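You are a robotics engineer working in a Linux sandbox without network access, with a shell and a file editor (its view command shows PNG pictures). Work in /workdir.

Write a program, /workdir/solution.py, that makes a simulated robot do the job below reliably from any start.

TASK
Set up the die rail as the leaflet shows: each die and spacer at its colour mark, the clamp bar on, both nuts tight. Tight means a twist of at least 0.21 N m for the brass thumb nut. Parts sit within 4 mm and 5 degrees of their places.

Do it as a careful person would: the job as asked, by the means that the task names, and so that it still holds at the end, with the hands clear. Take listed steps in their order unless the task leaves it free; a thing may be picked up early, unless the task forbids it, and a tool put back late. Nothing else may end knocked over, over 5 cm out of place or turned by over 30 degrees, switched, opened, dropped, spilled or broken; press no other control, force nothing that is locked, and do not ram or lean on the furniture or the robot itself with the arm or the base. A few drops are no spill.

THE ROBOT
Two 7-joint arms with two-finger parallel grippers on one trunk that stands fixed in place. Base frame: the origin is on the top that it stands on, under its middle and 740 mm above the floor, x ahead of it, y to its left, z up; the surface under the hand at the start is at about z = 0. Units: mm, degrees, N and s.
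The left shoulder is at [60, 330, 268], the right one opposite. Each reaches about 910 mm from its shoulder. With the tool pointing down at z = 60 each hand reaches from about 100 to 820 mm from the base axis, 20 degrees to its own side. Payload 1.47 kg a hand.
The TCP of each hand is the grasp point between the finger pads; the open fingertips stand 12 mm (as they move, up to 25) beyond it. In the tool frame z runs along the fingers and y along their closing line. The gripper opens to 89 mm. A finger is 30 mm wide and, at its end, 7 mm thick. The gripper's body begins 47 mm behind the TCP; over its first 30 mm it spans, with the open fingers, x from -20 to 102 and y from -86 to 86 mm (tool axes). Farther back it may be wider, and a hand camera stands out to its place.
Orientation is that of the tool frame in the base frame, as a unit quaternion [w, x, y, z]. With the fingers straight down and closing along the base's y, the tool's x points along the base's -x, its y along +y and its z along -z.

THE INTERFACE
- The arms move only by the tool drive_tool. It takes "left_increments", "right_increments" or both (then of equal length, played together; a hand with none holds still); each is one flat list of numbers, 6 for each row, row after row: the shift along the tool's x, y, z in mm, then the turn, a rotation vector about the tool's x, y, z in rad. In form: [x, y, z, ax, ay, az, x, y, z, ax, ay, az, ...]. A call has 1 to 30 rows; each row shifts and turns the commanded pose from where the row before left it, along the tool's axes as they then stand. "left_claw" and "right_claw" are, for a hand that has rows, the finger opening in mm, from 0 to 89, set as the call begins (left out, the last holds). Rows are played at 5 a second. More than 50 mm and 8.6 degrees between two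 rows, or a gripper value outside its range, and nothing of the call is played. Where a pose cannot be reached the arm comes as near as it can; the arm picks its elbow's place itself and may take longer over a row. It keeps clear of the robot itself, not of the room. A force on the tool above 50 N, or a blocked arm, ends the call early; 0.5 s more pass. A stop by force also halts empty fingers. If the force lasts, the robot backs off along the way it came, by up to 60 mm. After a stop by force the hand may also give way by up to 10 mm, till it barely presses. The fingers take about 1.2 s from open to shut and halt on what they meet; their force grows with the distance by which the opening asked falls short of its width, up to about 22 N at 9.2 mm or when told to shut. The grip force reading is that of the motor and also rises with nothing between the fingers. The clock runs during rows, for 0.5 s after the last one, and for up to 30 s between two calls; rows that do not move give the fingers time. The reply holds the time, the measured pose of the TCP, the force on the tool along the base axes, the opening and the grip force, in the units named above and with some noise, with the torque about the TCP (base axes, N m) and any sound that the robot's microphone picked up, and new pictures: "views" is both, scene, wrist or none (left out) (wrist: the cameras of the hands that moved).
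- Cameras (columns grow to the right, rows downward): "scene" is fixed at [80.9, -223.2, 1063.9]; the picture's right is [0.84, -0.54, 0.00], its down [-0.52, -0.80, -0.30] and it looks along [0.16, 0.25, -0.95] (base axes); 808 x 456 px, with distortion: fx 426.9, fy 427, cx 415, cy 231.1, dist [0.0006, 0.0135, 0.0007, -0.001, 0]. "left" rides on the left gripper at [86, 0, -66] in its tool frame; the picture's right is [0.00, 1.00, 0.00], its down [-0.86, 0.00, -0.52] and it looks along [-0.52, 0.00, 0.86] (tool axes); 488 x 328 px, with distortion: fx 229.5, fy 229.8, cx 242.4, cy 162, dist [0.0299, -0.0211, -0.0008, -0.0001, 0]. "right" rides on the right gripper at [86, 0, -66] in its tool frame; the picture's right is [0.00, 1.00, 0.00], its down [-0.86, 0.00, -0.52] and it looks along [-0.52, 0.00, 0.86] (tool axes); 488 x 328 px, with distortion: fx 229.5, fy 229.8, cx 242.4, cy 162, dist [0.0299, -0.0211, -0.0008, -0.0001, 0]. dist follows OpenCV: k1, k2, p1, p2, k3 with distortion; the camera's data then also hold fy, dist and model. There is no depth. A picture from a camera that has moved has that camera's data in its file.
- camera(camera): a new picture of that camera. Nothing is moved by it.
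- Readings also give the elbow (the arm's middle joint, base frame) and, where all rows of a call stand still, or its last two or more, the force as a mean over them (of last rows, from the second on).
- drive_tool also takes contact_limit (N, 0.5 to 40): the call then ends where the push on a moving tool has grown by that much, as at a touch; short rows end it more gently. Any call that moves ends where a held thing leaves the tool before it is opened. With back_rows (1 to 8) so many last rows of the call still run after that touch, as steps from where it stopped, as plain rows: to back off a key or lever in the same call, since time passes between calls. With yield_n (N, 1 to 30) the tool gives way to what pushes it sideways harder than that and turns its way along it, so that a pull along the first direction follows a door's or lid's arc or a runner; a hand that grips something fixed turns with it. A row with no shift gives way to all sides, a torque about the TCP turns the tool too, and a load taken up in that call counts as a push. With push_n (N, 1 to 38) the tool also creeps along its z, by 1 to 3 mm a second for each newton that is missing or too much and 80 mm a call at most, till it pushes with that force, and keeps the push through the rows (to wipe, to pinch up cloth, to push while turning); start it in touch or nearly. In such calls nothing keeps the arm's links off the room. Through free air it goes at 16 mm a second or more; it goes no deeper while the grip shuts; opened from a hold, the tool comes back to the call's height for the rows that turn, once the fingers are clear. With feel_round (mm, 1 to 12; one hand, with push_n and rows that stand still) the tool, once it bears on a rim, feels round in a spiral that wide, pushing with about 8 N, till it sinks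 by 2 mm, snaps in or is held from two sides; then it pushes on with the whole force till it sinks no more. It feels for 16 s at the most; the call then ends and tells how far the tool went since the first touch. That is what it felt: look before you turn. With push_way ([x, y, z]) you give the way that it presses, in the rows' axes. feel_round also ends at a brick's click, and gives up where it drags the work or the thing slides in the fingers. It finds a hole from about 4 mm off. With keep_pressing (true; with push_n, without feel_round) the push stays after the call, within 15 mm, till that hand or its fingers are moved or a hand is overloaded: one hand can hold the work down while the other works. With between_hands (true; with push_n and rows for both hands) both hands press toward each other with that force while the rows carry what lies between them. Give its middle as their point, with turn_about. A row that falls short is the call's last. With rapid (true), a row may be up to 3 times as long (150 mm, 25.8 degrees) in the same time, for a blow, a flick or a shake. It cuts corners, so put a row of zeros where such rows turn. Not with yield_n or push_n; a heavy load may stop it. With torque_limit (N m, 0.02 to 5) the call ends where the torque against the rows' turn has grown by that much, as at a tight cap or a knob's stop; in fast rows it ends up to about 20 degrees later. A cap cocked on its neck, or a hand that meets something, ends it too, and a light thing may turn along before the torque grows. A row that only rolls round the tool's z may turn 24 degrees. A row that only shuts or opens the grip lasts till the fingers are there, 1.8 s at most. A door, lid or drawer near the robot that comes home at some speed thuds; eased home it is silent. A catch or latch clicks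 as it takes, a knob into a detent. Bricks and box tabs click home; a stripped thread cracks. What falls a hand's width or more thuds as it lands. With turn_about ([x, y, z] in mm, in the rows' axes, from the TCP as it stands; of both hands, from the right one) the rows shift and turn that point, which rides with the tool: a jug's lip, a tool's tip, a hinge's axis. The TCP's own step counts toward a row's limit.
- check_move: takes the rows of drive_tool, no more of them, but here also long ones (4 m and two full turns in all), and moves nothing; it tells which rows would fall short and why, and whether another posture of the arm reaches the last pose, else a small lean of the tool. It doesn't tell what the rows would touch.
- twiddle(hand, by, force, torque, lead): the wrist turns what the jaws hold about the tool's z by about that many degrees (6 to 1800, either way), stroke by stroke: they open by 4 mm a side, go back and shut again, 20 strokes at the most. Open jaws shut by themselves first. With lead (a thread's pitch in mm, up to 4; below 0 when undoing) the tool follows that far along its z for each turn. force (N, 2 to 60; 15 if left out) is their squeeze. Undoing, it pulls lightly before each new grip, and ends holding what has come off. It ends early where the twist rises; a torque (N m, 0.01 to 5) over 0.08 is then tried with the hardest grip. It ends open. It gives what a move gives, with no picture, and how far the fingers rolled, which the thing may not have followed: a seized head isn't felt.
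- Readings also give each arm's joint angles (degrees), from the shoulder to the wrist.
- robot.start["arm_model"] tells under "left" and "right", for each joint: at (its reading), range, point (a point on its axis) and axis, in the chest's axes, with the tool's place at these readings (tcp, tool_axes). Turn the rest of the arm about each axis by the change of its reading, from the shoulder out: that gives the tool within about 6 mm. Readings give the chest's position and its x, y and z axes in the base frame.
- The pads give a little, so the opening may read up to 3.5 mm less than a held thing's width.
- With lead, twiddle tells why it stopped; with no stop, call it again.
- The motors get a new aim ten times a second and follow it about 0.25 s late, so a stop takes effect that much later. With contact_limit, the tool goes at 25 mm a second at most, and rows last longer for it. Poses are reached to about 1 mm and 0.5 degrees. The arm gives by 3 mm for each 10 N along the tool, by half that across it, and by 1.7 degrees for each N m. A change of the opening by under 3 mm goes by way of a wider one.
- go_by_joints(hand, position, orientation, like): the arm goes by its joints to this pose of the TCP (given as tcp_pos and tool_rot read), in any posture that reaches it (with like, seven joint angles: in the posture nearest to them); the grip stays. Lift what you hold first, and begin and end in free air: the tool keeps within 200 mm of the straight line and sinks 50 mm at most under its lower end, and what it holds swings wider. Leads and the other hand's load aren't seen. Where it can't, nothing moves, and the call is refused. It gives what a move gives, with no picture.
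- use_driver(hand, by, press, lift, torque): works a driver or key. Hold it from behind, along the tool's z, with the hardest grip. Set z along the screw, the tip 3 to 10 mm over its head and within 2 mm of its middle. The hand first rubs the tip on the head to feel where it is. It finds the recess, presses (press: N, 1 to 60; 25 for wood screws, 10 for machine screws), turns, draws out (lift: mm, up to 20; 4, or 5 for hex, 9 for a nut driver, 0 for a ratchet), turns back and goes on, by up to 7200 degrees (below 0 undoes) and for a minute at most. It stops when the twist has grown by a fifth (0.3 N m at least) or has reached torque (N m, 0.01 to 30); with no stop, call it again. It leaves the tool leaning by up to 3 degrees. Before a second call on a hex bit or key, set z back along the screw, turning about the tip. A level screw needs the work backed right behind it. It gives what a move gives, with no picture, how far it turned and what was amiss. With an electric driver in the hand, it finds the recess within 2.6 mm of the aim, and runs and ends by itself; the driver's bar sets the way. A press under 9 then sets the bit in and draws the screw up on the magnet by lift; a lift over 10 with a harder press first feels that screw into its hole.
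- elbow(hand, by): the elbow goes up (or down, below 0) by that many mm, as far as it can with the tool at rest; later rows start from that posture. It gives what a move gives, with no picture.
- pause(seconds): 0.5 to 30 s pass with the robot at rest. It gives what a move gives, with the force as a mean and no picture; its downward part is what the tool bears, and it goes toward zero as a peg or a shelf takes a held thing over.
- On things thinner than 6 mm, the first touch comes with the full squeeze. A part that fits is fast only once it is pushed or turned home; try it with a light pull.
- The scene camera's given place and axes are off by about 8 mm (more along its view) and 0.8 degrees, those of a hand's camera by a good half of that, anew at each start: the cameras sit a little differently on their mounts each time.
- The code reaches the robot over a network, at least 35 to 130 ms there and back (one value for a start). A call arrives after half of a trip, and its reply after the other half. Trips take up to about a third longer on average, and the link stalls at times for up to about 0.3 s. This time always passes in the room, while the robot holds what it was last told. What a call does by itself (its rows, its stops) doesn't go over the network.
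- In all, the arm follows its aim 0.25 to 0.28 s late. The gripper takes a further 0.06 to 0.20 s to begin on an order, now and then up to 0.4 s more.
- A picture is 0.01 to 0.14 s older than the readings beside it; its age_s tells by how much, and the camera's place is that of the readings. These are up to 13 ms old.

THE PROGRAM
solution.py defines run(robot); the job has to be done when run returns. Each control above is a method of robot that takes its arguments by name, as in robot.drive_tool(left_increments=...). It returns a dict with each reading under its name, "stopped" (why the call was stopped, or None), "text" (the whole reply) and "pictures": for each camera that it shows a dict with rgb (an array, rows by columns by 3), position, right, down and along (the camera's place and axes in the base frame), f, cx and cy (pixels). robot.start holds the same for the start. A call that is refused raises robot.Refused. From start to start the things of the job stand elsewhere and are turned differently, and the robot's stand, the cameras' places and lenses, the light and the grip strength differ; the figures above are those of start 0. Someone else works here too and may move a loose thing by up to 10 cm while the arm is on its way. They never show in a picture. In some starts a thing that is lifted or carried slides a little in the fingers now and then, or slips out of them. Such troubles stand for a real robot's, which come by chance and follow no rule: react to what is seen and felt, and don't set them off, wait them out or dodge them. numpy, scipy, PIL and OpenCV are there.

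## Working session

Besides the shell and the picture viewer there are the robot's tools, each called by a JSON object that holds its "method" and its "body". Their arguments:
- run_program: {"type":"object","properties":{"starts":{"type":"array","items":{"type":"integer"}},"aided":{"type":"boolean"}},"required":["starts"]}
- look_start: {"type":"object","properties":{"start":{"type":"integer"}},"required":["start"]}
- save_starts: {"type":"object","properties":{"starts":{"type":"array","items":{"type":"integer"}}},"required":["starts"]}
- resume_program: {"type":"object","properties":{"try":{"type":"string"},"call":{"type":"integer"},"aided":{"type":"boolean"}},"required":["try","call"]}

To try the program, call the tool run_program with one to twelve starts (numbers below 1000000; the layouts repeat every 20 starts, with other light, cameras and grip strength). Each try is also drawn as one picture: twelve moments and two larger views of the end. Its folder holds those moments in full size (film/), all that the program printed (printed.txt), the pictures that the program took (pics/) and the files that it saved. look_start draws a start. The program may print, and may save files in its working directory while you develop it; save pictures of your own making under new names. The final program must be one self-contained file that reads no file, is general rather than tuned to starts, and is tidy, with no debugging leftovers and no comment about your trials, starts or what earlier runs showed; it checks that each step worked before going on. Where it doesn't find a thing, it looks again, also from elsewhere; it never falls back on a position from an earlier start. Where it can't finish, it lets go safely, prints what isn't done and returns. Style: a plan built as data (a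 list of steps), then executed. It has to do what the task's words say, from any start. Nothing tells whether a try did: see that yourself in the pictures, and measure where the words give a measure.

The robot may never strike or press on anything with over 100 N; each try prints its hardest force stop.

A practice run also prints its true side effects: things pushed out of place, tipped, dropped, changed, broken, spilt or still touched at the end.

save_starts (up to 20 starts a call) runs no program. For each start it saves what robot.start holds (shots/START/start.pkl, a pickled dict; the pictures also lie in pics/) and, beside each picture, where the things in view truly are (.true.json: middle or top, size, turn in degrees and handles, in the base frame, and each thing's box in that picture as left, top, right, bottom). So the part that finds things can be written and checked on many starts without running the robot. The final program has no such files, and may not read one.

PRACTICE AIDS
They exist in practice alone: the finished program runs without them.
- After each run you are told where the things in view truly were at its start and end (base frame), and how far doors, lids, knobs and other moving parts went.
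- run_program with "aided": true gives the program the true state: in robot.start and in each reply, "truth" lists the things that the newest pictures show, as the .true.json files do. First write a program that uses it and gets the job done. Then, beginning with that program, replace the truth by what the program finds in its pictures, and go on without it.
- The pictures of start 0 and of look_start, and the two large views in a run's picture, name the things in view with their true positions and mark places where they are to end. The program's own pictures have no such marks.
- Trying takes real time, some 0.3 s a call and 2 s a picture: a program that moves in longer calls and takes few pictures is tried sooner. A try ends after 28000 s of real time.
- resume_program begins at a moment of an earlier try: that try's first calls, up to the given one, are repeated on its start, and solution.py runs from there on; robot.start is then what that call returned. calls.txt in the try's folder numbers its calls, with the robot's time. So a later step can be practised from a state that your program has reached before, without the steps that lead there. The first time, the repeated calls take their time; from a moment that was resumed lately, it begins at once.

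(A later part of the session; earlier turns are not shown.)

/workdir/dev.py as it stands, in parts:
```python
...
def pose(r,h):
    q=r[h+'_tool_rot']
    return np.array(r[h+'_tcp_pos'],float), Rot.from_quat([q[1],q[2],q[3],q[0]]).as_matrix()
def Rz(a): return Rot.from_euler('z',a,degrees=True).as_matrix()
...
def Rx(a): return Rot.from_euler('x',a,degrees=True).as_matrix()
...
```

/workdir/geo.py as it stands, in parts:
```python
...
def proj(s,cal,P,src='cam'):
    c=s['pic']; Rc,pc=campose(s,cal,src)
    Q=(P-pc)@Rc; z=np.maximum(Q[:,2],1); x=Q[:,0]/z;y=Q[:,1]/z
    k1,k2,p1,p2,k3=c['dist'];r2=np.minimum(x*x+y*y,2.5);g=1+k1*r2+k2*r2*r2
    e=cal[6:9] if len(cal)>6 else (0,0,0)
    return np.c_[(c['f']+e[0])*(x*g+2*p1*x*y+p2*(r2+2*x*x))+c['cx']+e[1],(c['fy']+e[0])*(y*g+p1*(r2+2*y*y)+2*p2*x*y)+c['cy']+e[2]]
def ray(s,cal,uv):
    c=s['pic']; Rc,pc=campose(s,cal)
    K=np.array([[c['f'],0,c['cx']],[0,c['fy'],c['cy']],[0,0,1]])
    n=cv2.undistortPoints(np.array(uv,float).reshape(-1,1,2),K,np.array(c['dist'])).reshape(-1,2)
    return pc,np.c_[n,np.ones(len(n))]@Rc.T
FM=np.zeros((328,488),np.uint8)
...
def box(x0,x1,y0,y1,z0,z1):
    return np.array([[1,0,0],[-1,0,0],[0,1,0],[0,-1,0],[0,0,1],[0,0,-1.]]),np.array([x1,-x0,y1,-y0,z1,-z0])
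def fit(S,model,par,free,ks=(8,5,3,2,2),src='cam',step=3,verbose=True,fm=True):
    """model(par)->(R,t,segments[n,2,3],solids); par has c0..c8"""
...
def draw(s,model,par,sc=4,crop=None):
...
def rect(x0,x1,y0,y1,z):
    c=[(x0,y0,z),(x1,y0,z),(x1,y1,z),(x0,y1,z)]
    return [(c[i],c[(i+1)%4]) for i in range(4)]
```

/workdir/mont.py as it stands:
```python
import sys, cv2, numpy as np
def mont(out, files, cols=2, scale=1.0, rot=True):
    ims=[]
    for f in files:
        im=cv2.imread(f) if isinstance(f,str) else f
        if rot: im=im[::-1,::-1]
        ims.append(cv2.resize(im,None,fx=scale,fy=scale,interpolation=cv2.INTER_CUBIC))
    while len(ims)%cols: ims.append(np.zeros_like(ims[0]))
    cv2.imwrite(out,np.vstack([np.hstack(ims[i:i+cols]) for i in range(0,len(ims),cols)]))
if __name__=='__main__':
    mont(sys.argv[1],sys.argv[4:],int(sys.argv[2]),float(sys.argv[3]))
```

{"method": "run_program", "body": {"starts": [17], "aided": true}}

```text
start 17: the program ran to its end; ended at 120 s after 100 calls; force stops 0; side effects: none; picture: runs/005_start17/film.png
truly, at the start (base frame, mm): green-marked die middle [197.0, 321.0, 26.0], turned 129.0 degrees; gap spacer middle [383.0, 330.0, 20.0], turned 161.0 degrees; purple-marked die middle [470.0, 318.0, 26.0], turned 68.0 degrees; white-marked die middle [575.0, 404.0, 26.0], turned -127.0 degrees; yellow-marked die middle [250.0, -305.0, 26.0], turned 176.0 degrees; blue-marked die middle [347.0, -215.0, 36.0], turned -90.0 degrees; gap spacer middle [419.0, -311.0, 20.0], turned -33.0 degrees; red-marked die middle [481.0, -129.0, 26.0], turned 109.0 degrees; clamp bar middle [406.0, 88.0, 36.0], turned -89.0 degrees; brass thumb nut middle [498.0, 144.0, 12.0], turned -80.0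 degrees; brass thumb nut middle [474.0, 0.0, 11.0], turned 116.0 degrees; bar rest middle [435.0, 88.0, 8.0], turned -89.0 degrees; die block middle [385.0, 395.0, 10.0], turned -90.0 degrees; die block middle [385.0, -215.0, 10.0], turned -90.0 degrees; leaflet middle [638.0, -17.0, 133.0], turned -90.0 degrees
truly, at the end (base frame, mm): green-marked die middle [197.0, 321.0, 26.0], turned 129.0 degrees; gap spacer middle [383.0, 330.0, 20.0], turned 161.0 degrees; purple-marked die middle [470.0, 318.0, 26.0], turned 68.0 degrees; white-marked die middle [575.0, 404.0, 26.0], turned -127.0 degrees; blue-marked die middle [347.0, -215.0, 36.0], turned -90.0 degrees; gap spacer middle [419.0, -311.0, 20.0], turned -33.0 degrees; red-marked die middle [481.0, -129.0, 26.0], turned 109.0 degrees; clamp bar middle [406.0, 88.0, 36.0], turned -89.0 degrees; brass thumb nut middle [498.0, 144.0, 12.0], turned -80.0 degrees; brass thumb nut middle [474.0, 0.0, 11.0], turned 116.0 degrees; bar rest middle [435.0, 88.0, 8.0], turned -89.0 degrees; die block middle [385.0, -215.0, 10.0], turned -90.0 degrees; die block middle [385.0, 395.0, 10.0], turned -90.0 degrees; leaflet middle [654.0, -24.0, 133.0], turned -91.0 degrees
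```

```bash
cd /workdir; cat runs/005_start17/log.txt | sed 's/  */ /g' | cut -c1-200
```

```text
3.4 J left [300. 450. 300.] [ 0. -0.2 -0.5] [ 0.2 0.2 -0.1] None [-27. -42. 0. 141. 0. 82. -27.] [-27. -42. 1. 141. 0. 81. -27.] [-0. 0.1 0.4] 3.1
orce: [0.1, 1.0, -0.7]
right_torque: [0.0, 0.0, 0.02]
right_grip_width: 88.9
right_grip_force: 0.1
right_joint angles: [60.3, -23.6, -21.8, 119.1, -8.7, 83.1, -138.9]
right_elbow: [43.0, -405.7, 555.6]
chest position: [0.1, -0.0, 268.1]
chest axes: [[1.0, 0.0, 0.0], [0.0, 1.0, 0.0], [0.0, 0.0, 1.0]]
5.0 J right [312. 90. 231.] [-0.1 0.4 -0.1] [0.2 0. 0.2] None [ 52. 13. -0. 99. 16. 80. -133.] [ 50. 14. 2. 99. 15. 81. -132.] [ 0.3 -0.2 0.4] 1.7
7.7 J right [262. -10. 137.] [-0.1 0. -0.2] [-0. 0. -0.1] None [ 61. -13. 0. 148. -14. 41. -109.] [ 60. -13. 2. 148. -13. 40. -109.] [-0.4 -0. -0. ] 1.4
10.6 J right [323. 190. 111.] [ 0.1 0. -0.3] [0.1 0. 0. ] None [ 57. 37. -0. 84. 18. 71. -131.] [ 55. 37. 3. 84. 16. 71. -130.] [0.3 0.4 0.8] 1.8
17.8 J right [280. 172. 139.] [ 0.3 -0.1 -0.4] [-0.2 0. 0.1] None [ 66. 20. 0. 106. -0. 54. 156.] [ 68. 20. -2. 106. 1. 54. 156.] [0.1 0.7 0.9] 5.2
20.4 J right [280. -46. 112.] [ 0.5 -0.3 0. ] [-0.1 -0.1 -0. ] None [ 52. -10. -0. 149. -0. 41. 142.] [ 51. -10. 1. 149. 1. 41. 142.] [0.6 0.3 0.7] 1.1
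22.8 J right [279. -9. 139.] [-0.2 0.4 -0.6] [-0.1 0.1 0.2] None [ 56. -8. -0. 142. -0. 46. 101.] [ 55. -8. 1. 142. 0. 46. 101.] [ 0.7 -0.3 0.3] 1.3
25.4 J right [278. -10. 139.] [ 0.3 -0.5 0.2] [-0.1 0.1 -0. ] None [ 56. -8. -0. 142. -0. 46. 56.] [ 57. -8. -1. 142. -0. 46. 56.] [0.2 0.5 0.2] 1.4
28.7 J right [280. 97. 157.] [ 0. 0.3 -0. ] [ 0. -0.2 -0.2] None [ 63. 7. -0. 121. -0. 52. -27.] [ 60. 7. 3. 121. -1. 52. -27.] [-0.2 0.5 0.4] 2.4
31.2 J right [280. -74. 112.] [ 0. -0.3 -0.2] [0. 0. 0.] None [ 49. -15. -0. 153. -0. 41. -41.] [ 51. -15. -2. 153. -1. 41. -40.] [-0. 0.4 0.3] 1.5
33.7 J right [290. -70. 112.] [ 0.2 0.1 -0.2] [-0. -0.1 -0.1] None [ 48. -13. -0. 151. -0. 41. -87.] [ 50. -12. -1. 151. -0. 41. -86.] [ 0. -0.4 -0.2] 1.3
36.4 J right [490. -16. 81.] [ 0.4 0. -0.6] [ 0.1 -0. 0. ] None [ 36. 23. -0. 113. -0. 44. -99.] [ 34. 23. 2. 113. -1. 44. -98.] [0.3 0.1 0.3] 1.6
38.6 J right [478. 0. 84.] [ 0. 0. -0.2] [-0.1 -0.1 -0.2] None [ 40. 17. -0. 124. -21. 28. -123.] [ 41. 17. -1. 124. -20. 28. -123.] [ 0.7 -0.1 0.9] 1.4
41.3 J right [524. 0. 64.] [0.7 1.3 1.5] [-0.1 -0.5 -0.1] None [ 30. 48. 0. 73. 12. 81. -154.] [ 29. 48. 3. 73. 11. 81. -153.] [0.1 0.5 0.1] 1.8
48.2 J right [474. 11. 84.] [-0.1 -0.5 -0.3] [-0. 0.1 -0. ] None [ 37. 20. 0. 118. 13. 36. 117.] [ 38. 20. -1. 118. 14. 36. 116.] [-0. 0.4 -0. ] 4.9
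50.7 J right [490. 149. 90.] [ 0.3 0.4 -0.6] [0. 0.2 0.1] None [ 48. 42. 0. 80. -0. 58. 138.] [ 49. 42. -1. 79. 1. 59. 138.] [0.5 0. 0.2] 1.3
57.7 J right [509. 130. 90.] [ 0.6 -0.1 0.1] [-0.1 0. 0.1] None [ 46. 42. 0. 80. -0. 58. -134.] [ 44. 42. 2. 80. -2. 58. -133.] [ 0.4 -0.4 0.3] 4.5
REFUSED right [534.51966157 130. 78.54237036] [ 38. 74. 4. 23. 9. 98. -140.] it found no way there; nothing moved
60.2 J right [420. 88. 118.] [-0.3 0.1 0.5] [-0.1 0. 0.1] None [ 49. 22. 0. 106. -0. 51. -131.] [ 47. 22. 2. 106. -1. 51. -130.] [ 0.4 -0.4 0.3] 1.2
67.0 J right [406. 87. 119.] [0.3 0.1 0.4] [ 0.1 0. -0.1] None [ 48. 16. 0. 117. 10. 39. 131.] [ 50. 16. -1. 117. 11. 39. 130.] [ 0.2 0.1 -0. ] 4.3
70.0 J right [406. -85. 111.] [ 0.8 1.2 -0.1] [ 0.1 0. -0.1] None [ 33. -1. -0. 141. 15. 35. 111.] [ 39. -1. -6. 141. 14. 35. 111.] [-0.1 0.7 0.6] 1.8
77.5 J right [425. -90. 109.] [ 0.3 0.5 -0.2] [-0.1 0.1 0.1] None [ 33. 4. -0. 134. -0. 42. -147.] [ 32. 4. 2. 134. 0. 42. -146.] [-0.1 0.5 0.2] 4.4
80.9 J right [ 406. -109. 109.] [0. 0. 0.1] [-0.2 0.1 0. ] None [ 33. -0. -0. 139. -0. 41. -57.] [ 32. -0. 1. 139. -0. 41. -57.] [-0.2 -0.3 -0.5] 2.4
86.7 J right [ 426. -204. 266.] [-0.2 -0.3 -0.1] [ 0. -0. -0.4] None [ 17. -24. -0. 137. 6. 59. 149.] [ 16. -24. 0. 137. 6. 59. 149.] [0.3 0.1 0.3] 4.0
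89.7 J right [ 600. -274. 269.] [-0.1 -0.3 0.1] [-0.1 0.2 0.1] None [-4. 13. -0. 96. 26. 74. 78.] [-4. 13. -0. 96. 26. 74. 78.] [0.2 0.4 0.1] 2.0
92.3 J right [ 385. -214. 210.] [-0.4 -0.5 0.4] [ 0.2 -0.1 -0.1] None [ 25. -20. 0. 139. -10. 65. 120.] [ 26. -20. -0. 140. -10. 65. 120.] [0.4 0.7 0.2] 1.7
95.6 J right [ 330. -150. 200.] [ 0. -0.1 -0.3] [-0.3 0.2 0.2] None [ -1. -28. -0. 161. 65. 69. 51.] [ -0. -28. -1. 161. 65. 69. 51.] [0.5 0. 0.1] 2.1
98.0 J left [330. 60. 200.] [ 0.1 -0.5 0. ] [-0.2 0. -0. ] None [ 45. -15. 0. 137. 0. 58. -45.] [ 44. -15. 1. 137. 1. 58. -46.] [-0.2 0.1 0.3] 2.1
100.8 J left [330. 60. 200.] [ 0.1 -0.1 0.1] [-0.2 0. -0.1] None [ 45. -15. 0. 137. 0. 58. -45.] [ 44. -15. 1. 137. 1. 58. -46.] [ 0.6 -0.1 0.3] 0.6
104.2 J left [330. 60. 200.] [ 0.1 -0.1 0.1] [-0.2 0. -0.1] None [ 45. -15. 0. 137. 0. 58. -45.] [ 44. -15. 1. 137. 1. 58. -46.] [ 0.1 0.3 -0.4] 0.9
107.4 J left [330. 60. 200.] [ 0.1 -0.1 0.1] [-0.2 0. -0.1] None [ 45. -15. 0. 137. 0. 58. -45.] [ 44. -15. 1. 137. 1. 58. -46.] [ 0.1 0.3 -0.4] 0.7
112.6 J left [330. 60. 200.] [-0.3 -0.4 -0.1] [ 0.1 -0. 0.1] None [ 45. -15. 0. 137. 0. 58. 45.] [ 41. -15. 4. 137. 1. 58. 44.] [ 0.4 -0.2 0.5] 2.5
116.1 J left [330. 200. 130.] [ 0. -0.2 -0.3] [-0.1 0. -0. ] None [ 26. -26. 0. 159. 0. 47. 26.] [ 26. -25. -0. 159. 0. 47. 26.] [-0.2 0.1 -0.3] 0.9
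119.6 J left [330. 200. 130.] [ 0.2 -0.1 0. ] [ 0.1 0.1 -0. ] None [ 26. -26. 0. 159. 0. 47. -64.] [ 26. -26. -0. 159. 0. 47. -64.] [-0.2 0. -0. ] 2.4
```

```bash
cd /workdir; cat > t1.py <<'EOF'
from dev import *
from mont import mont
S=pickle.load(open('runs/005_start17/shots.pkl','rb'))
print([(i,s['tag']) for i,s in enumerate(S)])
g=lambda *t:[s['pic']['rgb'][...,::-1] for s in S if s['tag'] in t]
mont('view/a.png',g('grip89','grip24','grip0','gripside','gripfar','own50','own24','own0'),3,1.25)
mont('view/b.png',g('nut','nut2','bar','leaf'),3,1.25)
EOF
python3 t1.py
```

```text
[(0, 'rail'), (1, 'rail'), (2, 'rail'), (3, 'rail'), (4, 'rail'), (5, 'rail'), (6, 'rail'), (7, 'rail'), (8, 'rail'), (9, 'rail'), (10, 'nut'), (11, 'nut'), (12, 'nut'), (13, 'nut'), (14, 'nut2'), (15, 'nut2'), (16, 'bar'), (17, 'bar'), (18, 'barend'), (19, 'barend'), (20, 'barend'), (21, 'leaf'), (22, 'leaf'), (23, 'block'), (24, 'grip89'), (25, 'own89'), (26, 'grip50'), (27, 'own50'), (28, 'grip24'), (29, 'own24'), (30, 'grip0'), (31, 'own0'), (32, 'gripside'), (33, 'gripside'), (34, 'gripfar')]
```

View /workdir/view/a.png

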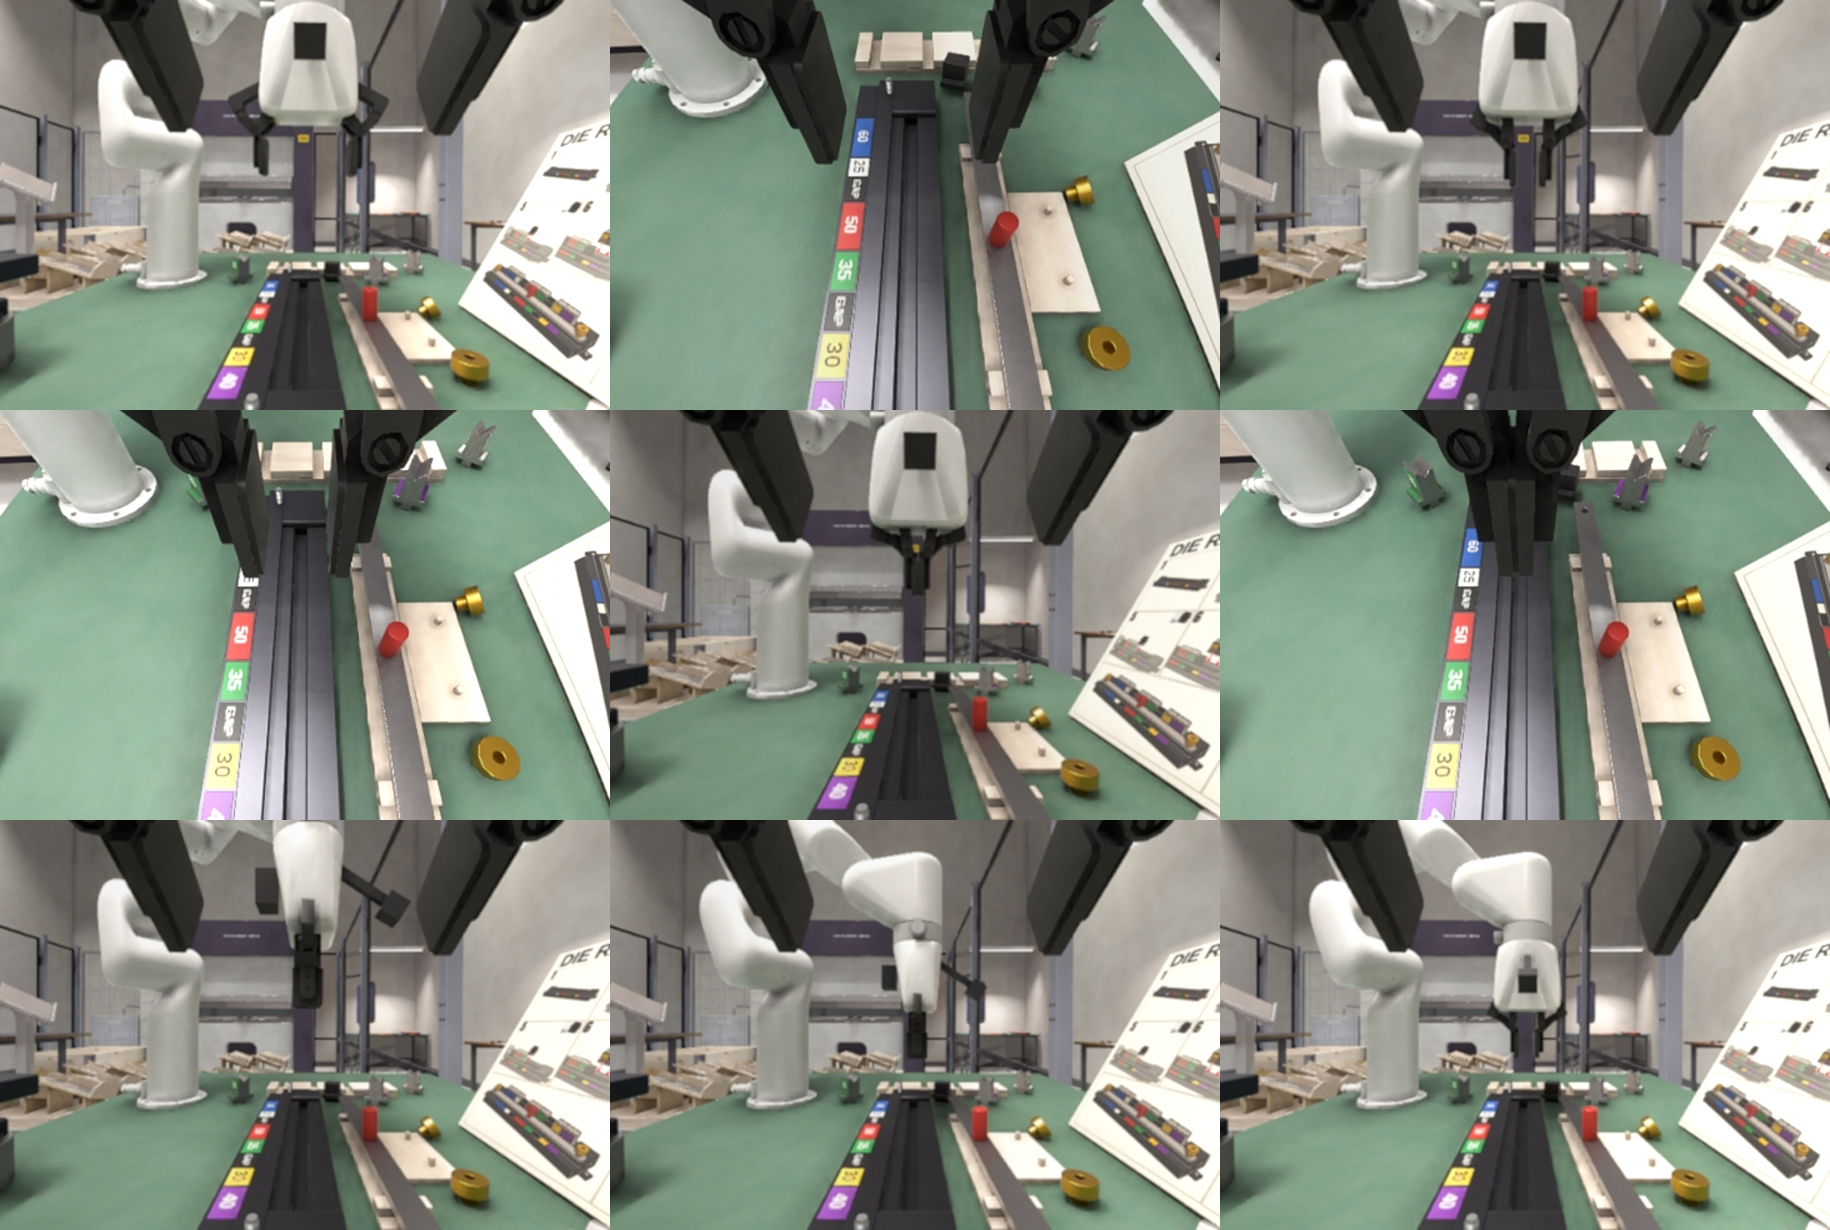

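View /workdir/view/b.png

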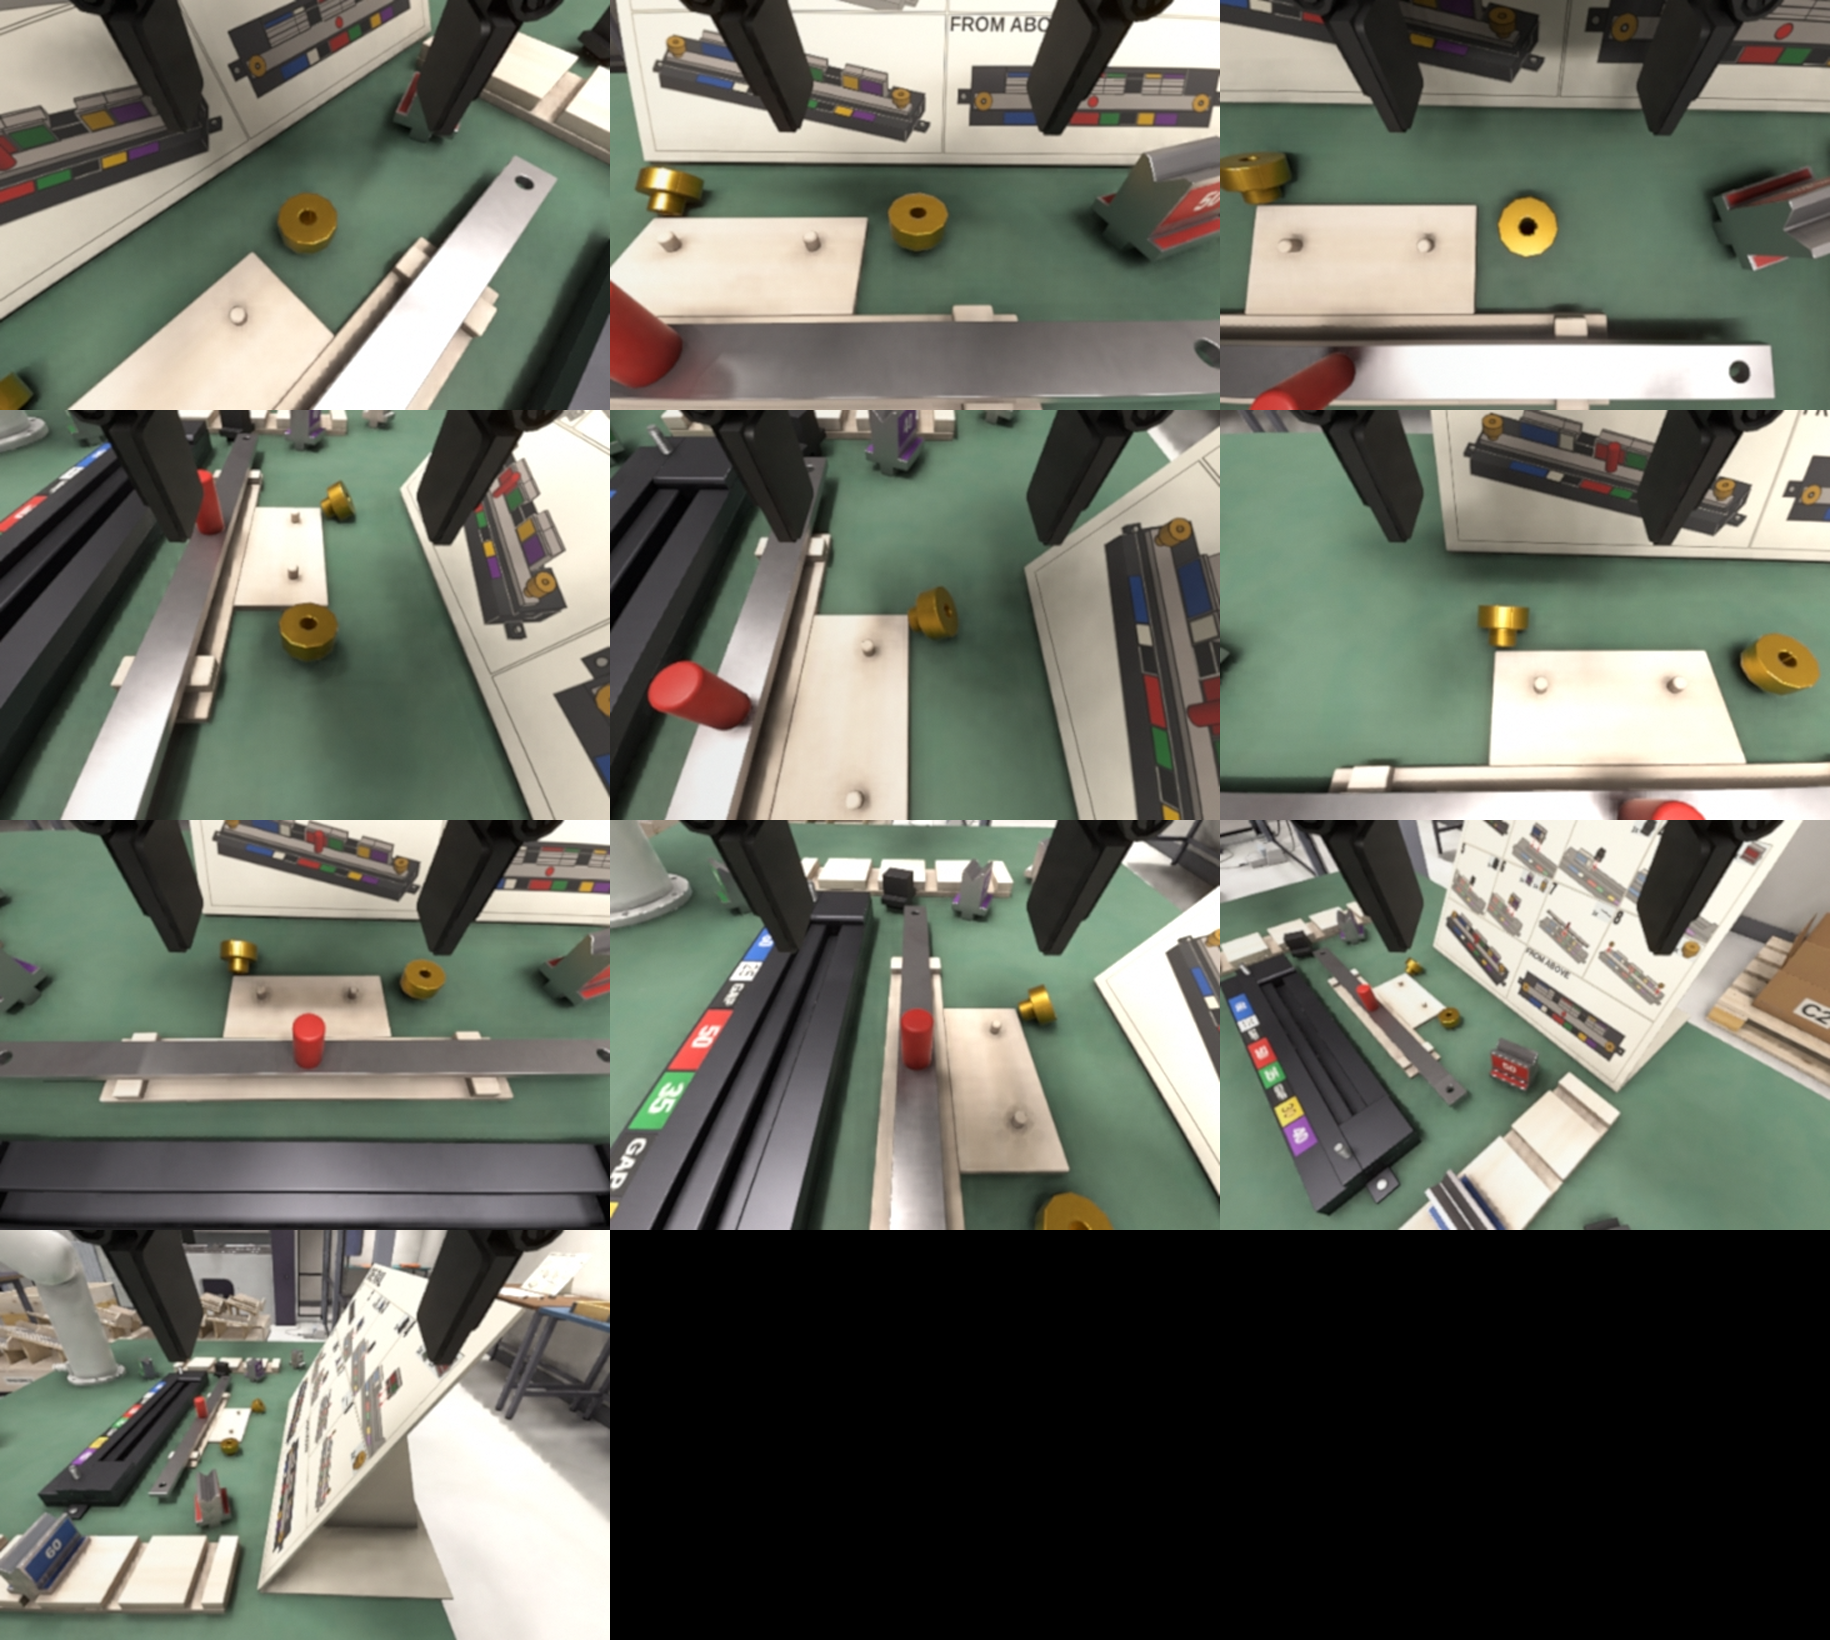

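```bash
cd /workdir; cat > t5.py <<'EOF'
from geo import *
S=pickle.load(open('runs/005_start17/shots.pkl','rb'))
L=np.array([60,25,30,50,35,30,30,40.]); g=.25
cen=np.cumsum(L+g)-(L+g)/2-(300+8*g)/2
def blobs(s,P0):
    hsv=cv2.cvtColor(cv2.GaussianBlur(s['pic']['rgb'],(0,0),.7).astype(np.float32)/255,cv2.COLOR_RGB2HSV); H,Sa,V=hsv.transpose(2,0,1)
    out={}
    for i,m in {0:(H>205)&(H<240)&(Sa>.35),3:((H>345)|(H<12))&(Sa>.35),6:(H>38)&(H<60)&(Sa>.35),7:(H>265)&(H<305)&(Sa>.3)}.items():
        cs,_=cv2.findContours(cv2.morphologyEx((m&(V>.2)).astype(np.uint8),cv2.MORPH_CLOSE,np.ones((5,5))),cv2.RETR_EXTERNAL,cv2.CHAIN_APPROX_NONE)
        for c in cs:
            if len(c)<25 or c.min()<2 or c[:,0,0].max()>485 or c[:,0,1].max()>325 or FM[c[:,0,1],c[:,0,0]].any(): continue
            o,d=ray(s,np.zeros(6),cv2.convexHull(c)[:,0]); P=o+d*((24-o[2])/d[:,2])[:,None]
            M=cv2.moments(P[:,:2].astype(np.float32)); q=np.array([M['m10']/M['m00'],M['m01']/M['m00'],24])
            if np.hypot(q[0]-P0[0],q[1]-P0[1]+cen[i])<35: out[i]=proj(s,np.zeros(6),q[None])[0]
    return out
V=S[:10]; B=[blobs(s,(270,90)) for s in V]; print([len(b) for b in B])
def res(x):
    return np.concatenate([(proj(s,x[:6],np.array([[cen[i],0,0] for i in b])@Rz(x[9]).T+x[6:9])-list(b.values())).ravel() for s,b in zip(V,B) if b])
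o=least_squares(res,[0,0,0,0,0,0,268,90,24,-90],loss='soft_l1'); print(o.x.round(2),np.median(abs(o.fun)))
par={'c%d'%i:o.x[i] for i in range(6)}; par.update(x=o.x[6],y=o.x[7],z=o.x[8],yaw=o.x[9],g=.25,m=.75,w=10.2)
def model(p):
    E=[]; c=np.cumsum(L+p['g'])-(L+p['g'])/2-(300+8*p['g'])/2
    for i in (0,1,3,4,6,7):
        r=rect(c[i]-L[i]/2+p['m'],c[i]+L[i]/2-p['m'],-p['w'],p['w'],0)
        E+=[r[0],r[2],r[3] if i in(0,3,6) else r[1]]
    return Rz(p['yaw']),np.array([p['x'],p['y'],p['z']]),E,[box(-210,210,12,80,-20,8)]
C=['c%d'%i for i in range(6)];G=['w','g','m']
par=fit(V,model,par,['x','y','yaw','z']+C+G,ks=(3,3,2,1.5))
pickle.dump(par,open('cal17.pkl','wb'))
def circ(x,y,z,r,n=16): 
    c=[(x+r*np.cos(a),y+r*np.sin(a),z) for a in np.arange(n)*2*np.pi/n]; return [(c[i-1],c[i]) for i in range(n)]
def cyl(x,y,r,z0,z1,n=16):
    a=(np.arange(n)+.5)*2*np.pi/n; N=np.c_[np.cos(a),np.sin(a),0*a]
    return np.vstack([N,[[0,0,1],[0,0,-1]]]),np.r_[r*np.cos(np.pi/n)+N@[x,y,0],z1,-z0]
def studs(p): return Rz(p['yaw']),np.array([p['x'],p['y'],0]),circ(p['sx'],p['sy'],p['sz'],p['sr'])+circ(-p['sx'],p['sy'],p['sz'],p['sr']),[]
for sz in(52,56,60): q=fit(V,studs,dict(par,sx=190,sy=26.5,sz=sz,sr=3.5),'sx sy sz sr'.split(),ks=(4,3,2,2,1.5),step=1)
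im=[draw(S[4],lambda p:studs(p)[:2]+(studs(p)[2][:16],[]),q,6,70),draw(S[8],lambda p:studs(p)[:2]+(studs(p)[2][:16],[]),q,6,70)]
def nut(p):
    return Rz(p['yaw'])@Rx(p['tilt'])@Rz(p['spin']),np.array([p['x'],p['y'],p['z']]),circ(0,0,11,p['R'],12)+circ(0,0,p['zh'],p['R'],12)+circ(0,0,11,p['rh'])+circ(0,0,-11,p['r']),[cyl(0,0,p['R'],p['zh'],11,12),cyl(0,0,p['r'],-11,11)]
n=fit(S[10:14],nut,dict(par,x=474,y=0,z=11,yaw=116,tilt=0,spin=0,R=15,zh=-1,rh=4,r=7),'x y z spin R zh rh'.split(),ks=(4,3,2,2,1.5),step=1)
im.append(draw(S[10],nut,n,6,70))
n=fit([S[i] for i in(11,14,15,16,17)],nut,dict(n,x=498,y=144,z=12,yaw=90,tilt=57),'x y z yaw tilt r'.split(),ks=(5,4,3,2,2,1.5),step=1)
im+=[draw(S[i],nut,n,6,70) for i in(14,15)]
def bar(p):
    l,w,z1,z0=p['l'],p['w'],p['z1'],p['z0']
    return Rz(p['yaw']),np.array([p['x'],p['y'],0]),rect(-l,l,-w,w,z1)+rect(-l,l,-w,w,z0)+circ(p['hx'],p['hy'],z1,p['hr'])+circ(-p['hx'],p['hy'],z1,p['hr'])+circ(0,p['ky'],p['kz'],p['kr'])+circ(0,p['ky'],z1,p['kr']),[box(-l,l,-w,w,z0,z1),cyl(0,p['ky'],p['kr'],z0,p['kz'])]
b=fit(S[10:21],bar,dict(par,x=406,y=88,yaw=-89,l=203,w=12,z1=22,z0=14,hx=190,hy=0,hr=4.5,ky=0,kz=57,kr=8),'x y yaw l w z1 z0 hx hy hr ky kz kr'.split(),ks=(4,3,2,2,1.5),step=1.5)
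def rest(p):
    E=rect(-130,130,p['a'],p['b'],p['h'])+rect(-p['px'],p['px'],p['b'],p['c'],p['ph'])
    for k in(-1,1): E+=rect(k*p['l0'],k*p['l1'],p['la'],p['lb'],p['lh'])+circ(k*p['nx'],p['ny'],p['nz'],3)
    return Rz(p['yaw']),np.array([p['x'],p['y'],0]),E,[box(-203,203,-41,-17,14,22),box(-130,130,p['a'],p['b'],0,p['h'])]
r=fit(S[10:21],rest,dict(par,x=435,y=88,yaw=-89,a=-51,b=-7,h=8,px=60,c=51,ph=6,l0=102,l1=118,la=-49,lb=-9,lh=14,nx=35,ny=29,nz=16),'x y yaw b h px ph l0 l1 la lb lh nx ny nz'.split(),ks=(5,4,3,2,2,1.5),step=2)
def block(p):
    E=[];sol=[box(-36,36,-140,140,0,p['h'])]
    c=[-1.5*p['s'],-.5*p['s'],.5*p['s'],1.5*p['s']]; e=[-140]+[v+k*p['w'] for v in c for k in(-1,1)]+[140]
    for i in range(5): E+=rect(-36,36,e[2*i],e[2*i+1],20); sol.append(box(-36,36,e[2*i],e[2*i+1],0,20))
    return Rz(p['yaw']),np.array([p['x'],p['y'],0]),E,sol
k=fit(S[21:24],block,dict(par,x=385,y=-215,yaw=-90,s=75,w=8,h=8),'x y yaw s w'.split(),ks=(4,3,2,2,1.5))
cv2.imwrite('view/a.png',np.vstack([np.hstack(im)[:,:1952],np.hstack([draw(S[16],lambda p:(Rz(0),np.zeros(3),[np.array(e)@m(q)[0].T+m(q)[1] for m,q in((bar,b),(rest,r)) for e in m(q)[2]],[]),par,2),draw(S[23],block,k,2)])]))
cal=np.array([par['c%d'%i] for i in range(6)])
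out=[]
for i,ax in((24,0),(26,0),(28,0),(32,1)):
    p,R=pose(S[i]['read'],'left')
    Z,U=np.meshgrid(np.arange(-180,40,1/3),np.arange(-100,110,1/3) if ax==0 else np.arange(-70,110,1/3),indexing='ij')
    P=np.c_[0*U.ravel()+14,U.ravel(),Z.ravel()] if ax==0 else np.c_[U.ravel(),0*U.ravel(),Z.ravel()]
    if ax==0 and (R@[1,0,0])@(S[i]['pic']['position']-p)<0: P[:,0]*=-1
    uv=proj(S[i],cal,P@R.T+p).astype(np.float32).reshape(*Z.shape,2)
    m=(255*(cv2.remap(S[i]['pic']['rgb'],uv[...,0],uv[...,1],cv2.INTER_CUBIC)/255)**.6).astype(np.uint8)
    for z in range(-180,40,20): m[(z+180)*3,::4]=(255,0,0) if z else (0,0,255)
    o=100 if ax==0 else 70
    for u in range(-60 if ax else -100,110,20): m[::4,(u+o)*3]=(255,0,0) if u else (0,0,255)
    out.append(m)
cv2.imwrite('view/b.png',np.hstack([out[0],out[2],out[3]])[...,::-1])
EOF
time python3 t5.py
```

```text
Traceback (most recent call last):
  File "/workdir/t5.py", line 16, in <module>
    V=S[:10]; B=[blobs(s,(270,90)) for s in V]; print([len(b) for b in B])
                 ~~~~~^^^^^^^^^^^^
  File "/workdir/t5.py", line 13, in blobs
    M=cv2.moments(P[:,:2].astype(np.float32)); q=np.array([M['m10']/M['m00'],M['m01']/M['m00'],24])
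                                                           ~~~~~~~~^~~~~~~~~
ZeroDivisionError: float division by zero

real	0m1.075s
user	0m1.074s
sys	0m0.154s
```

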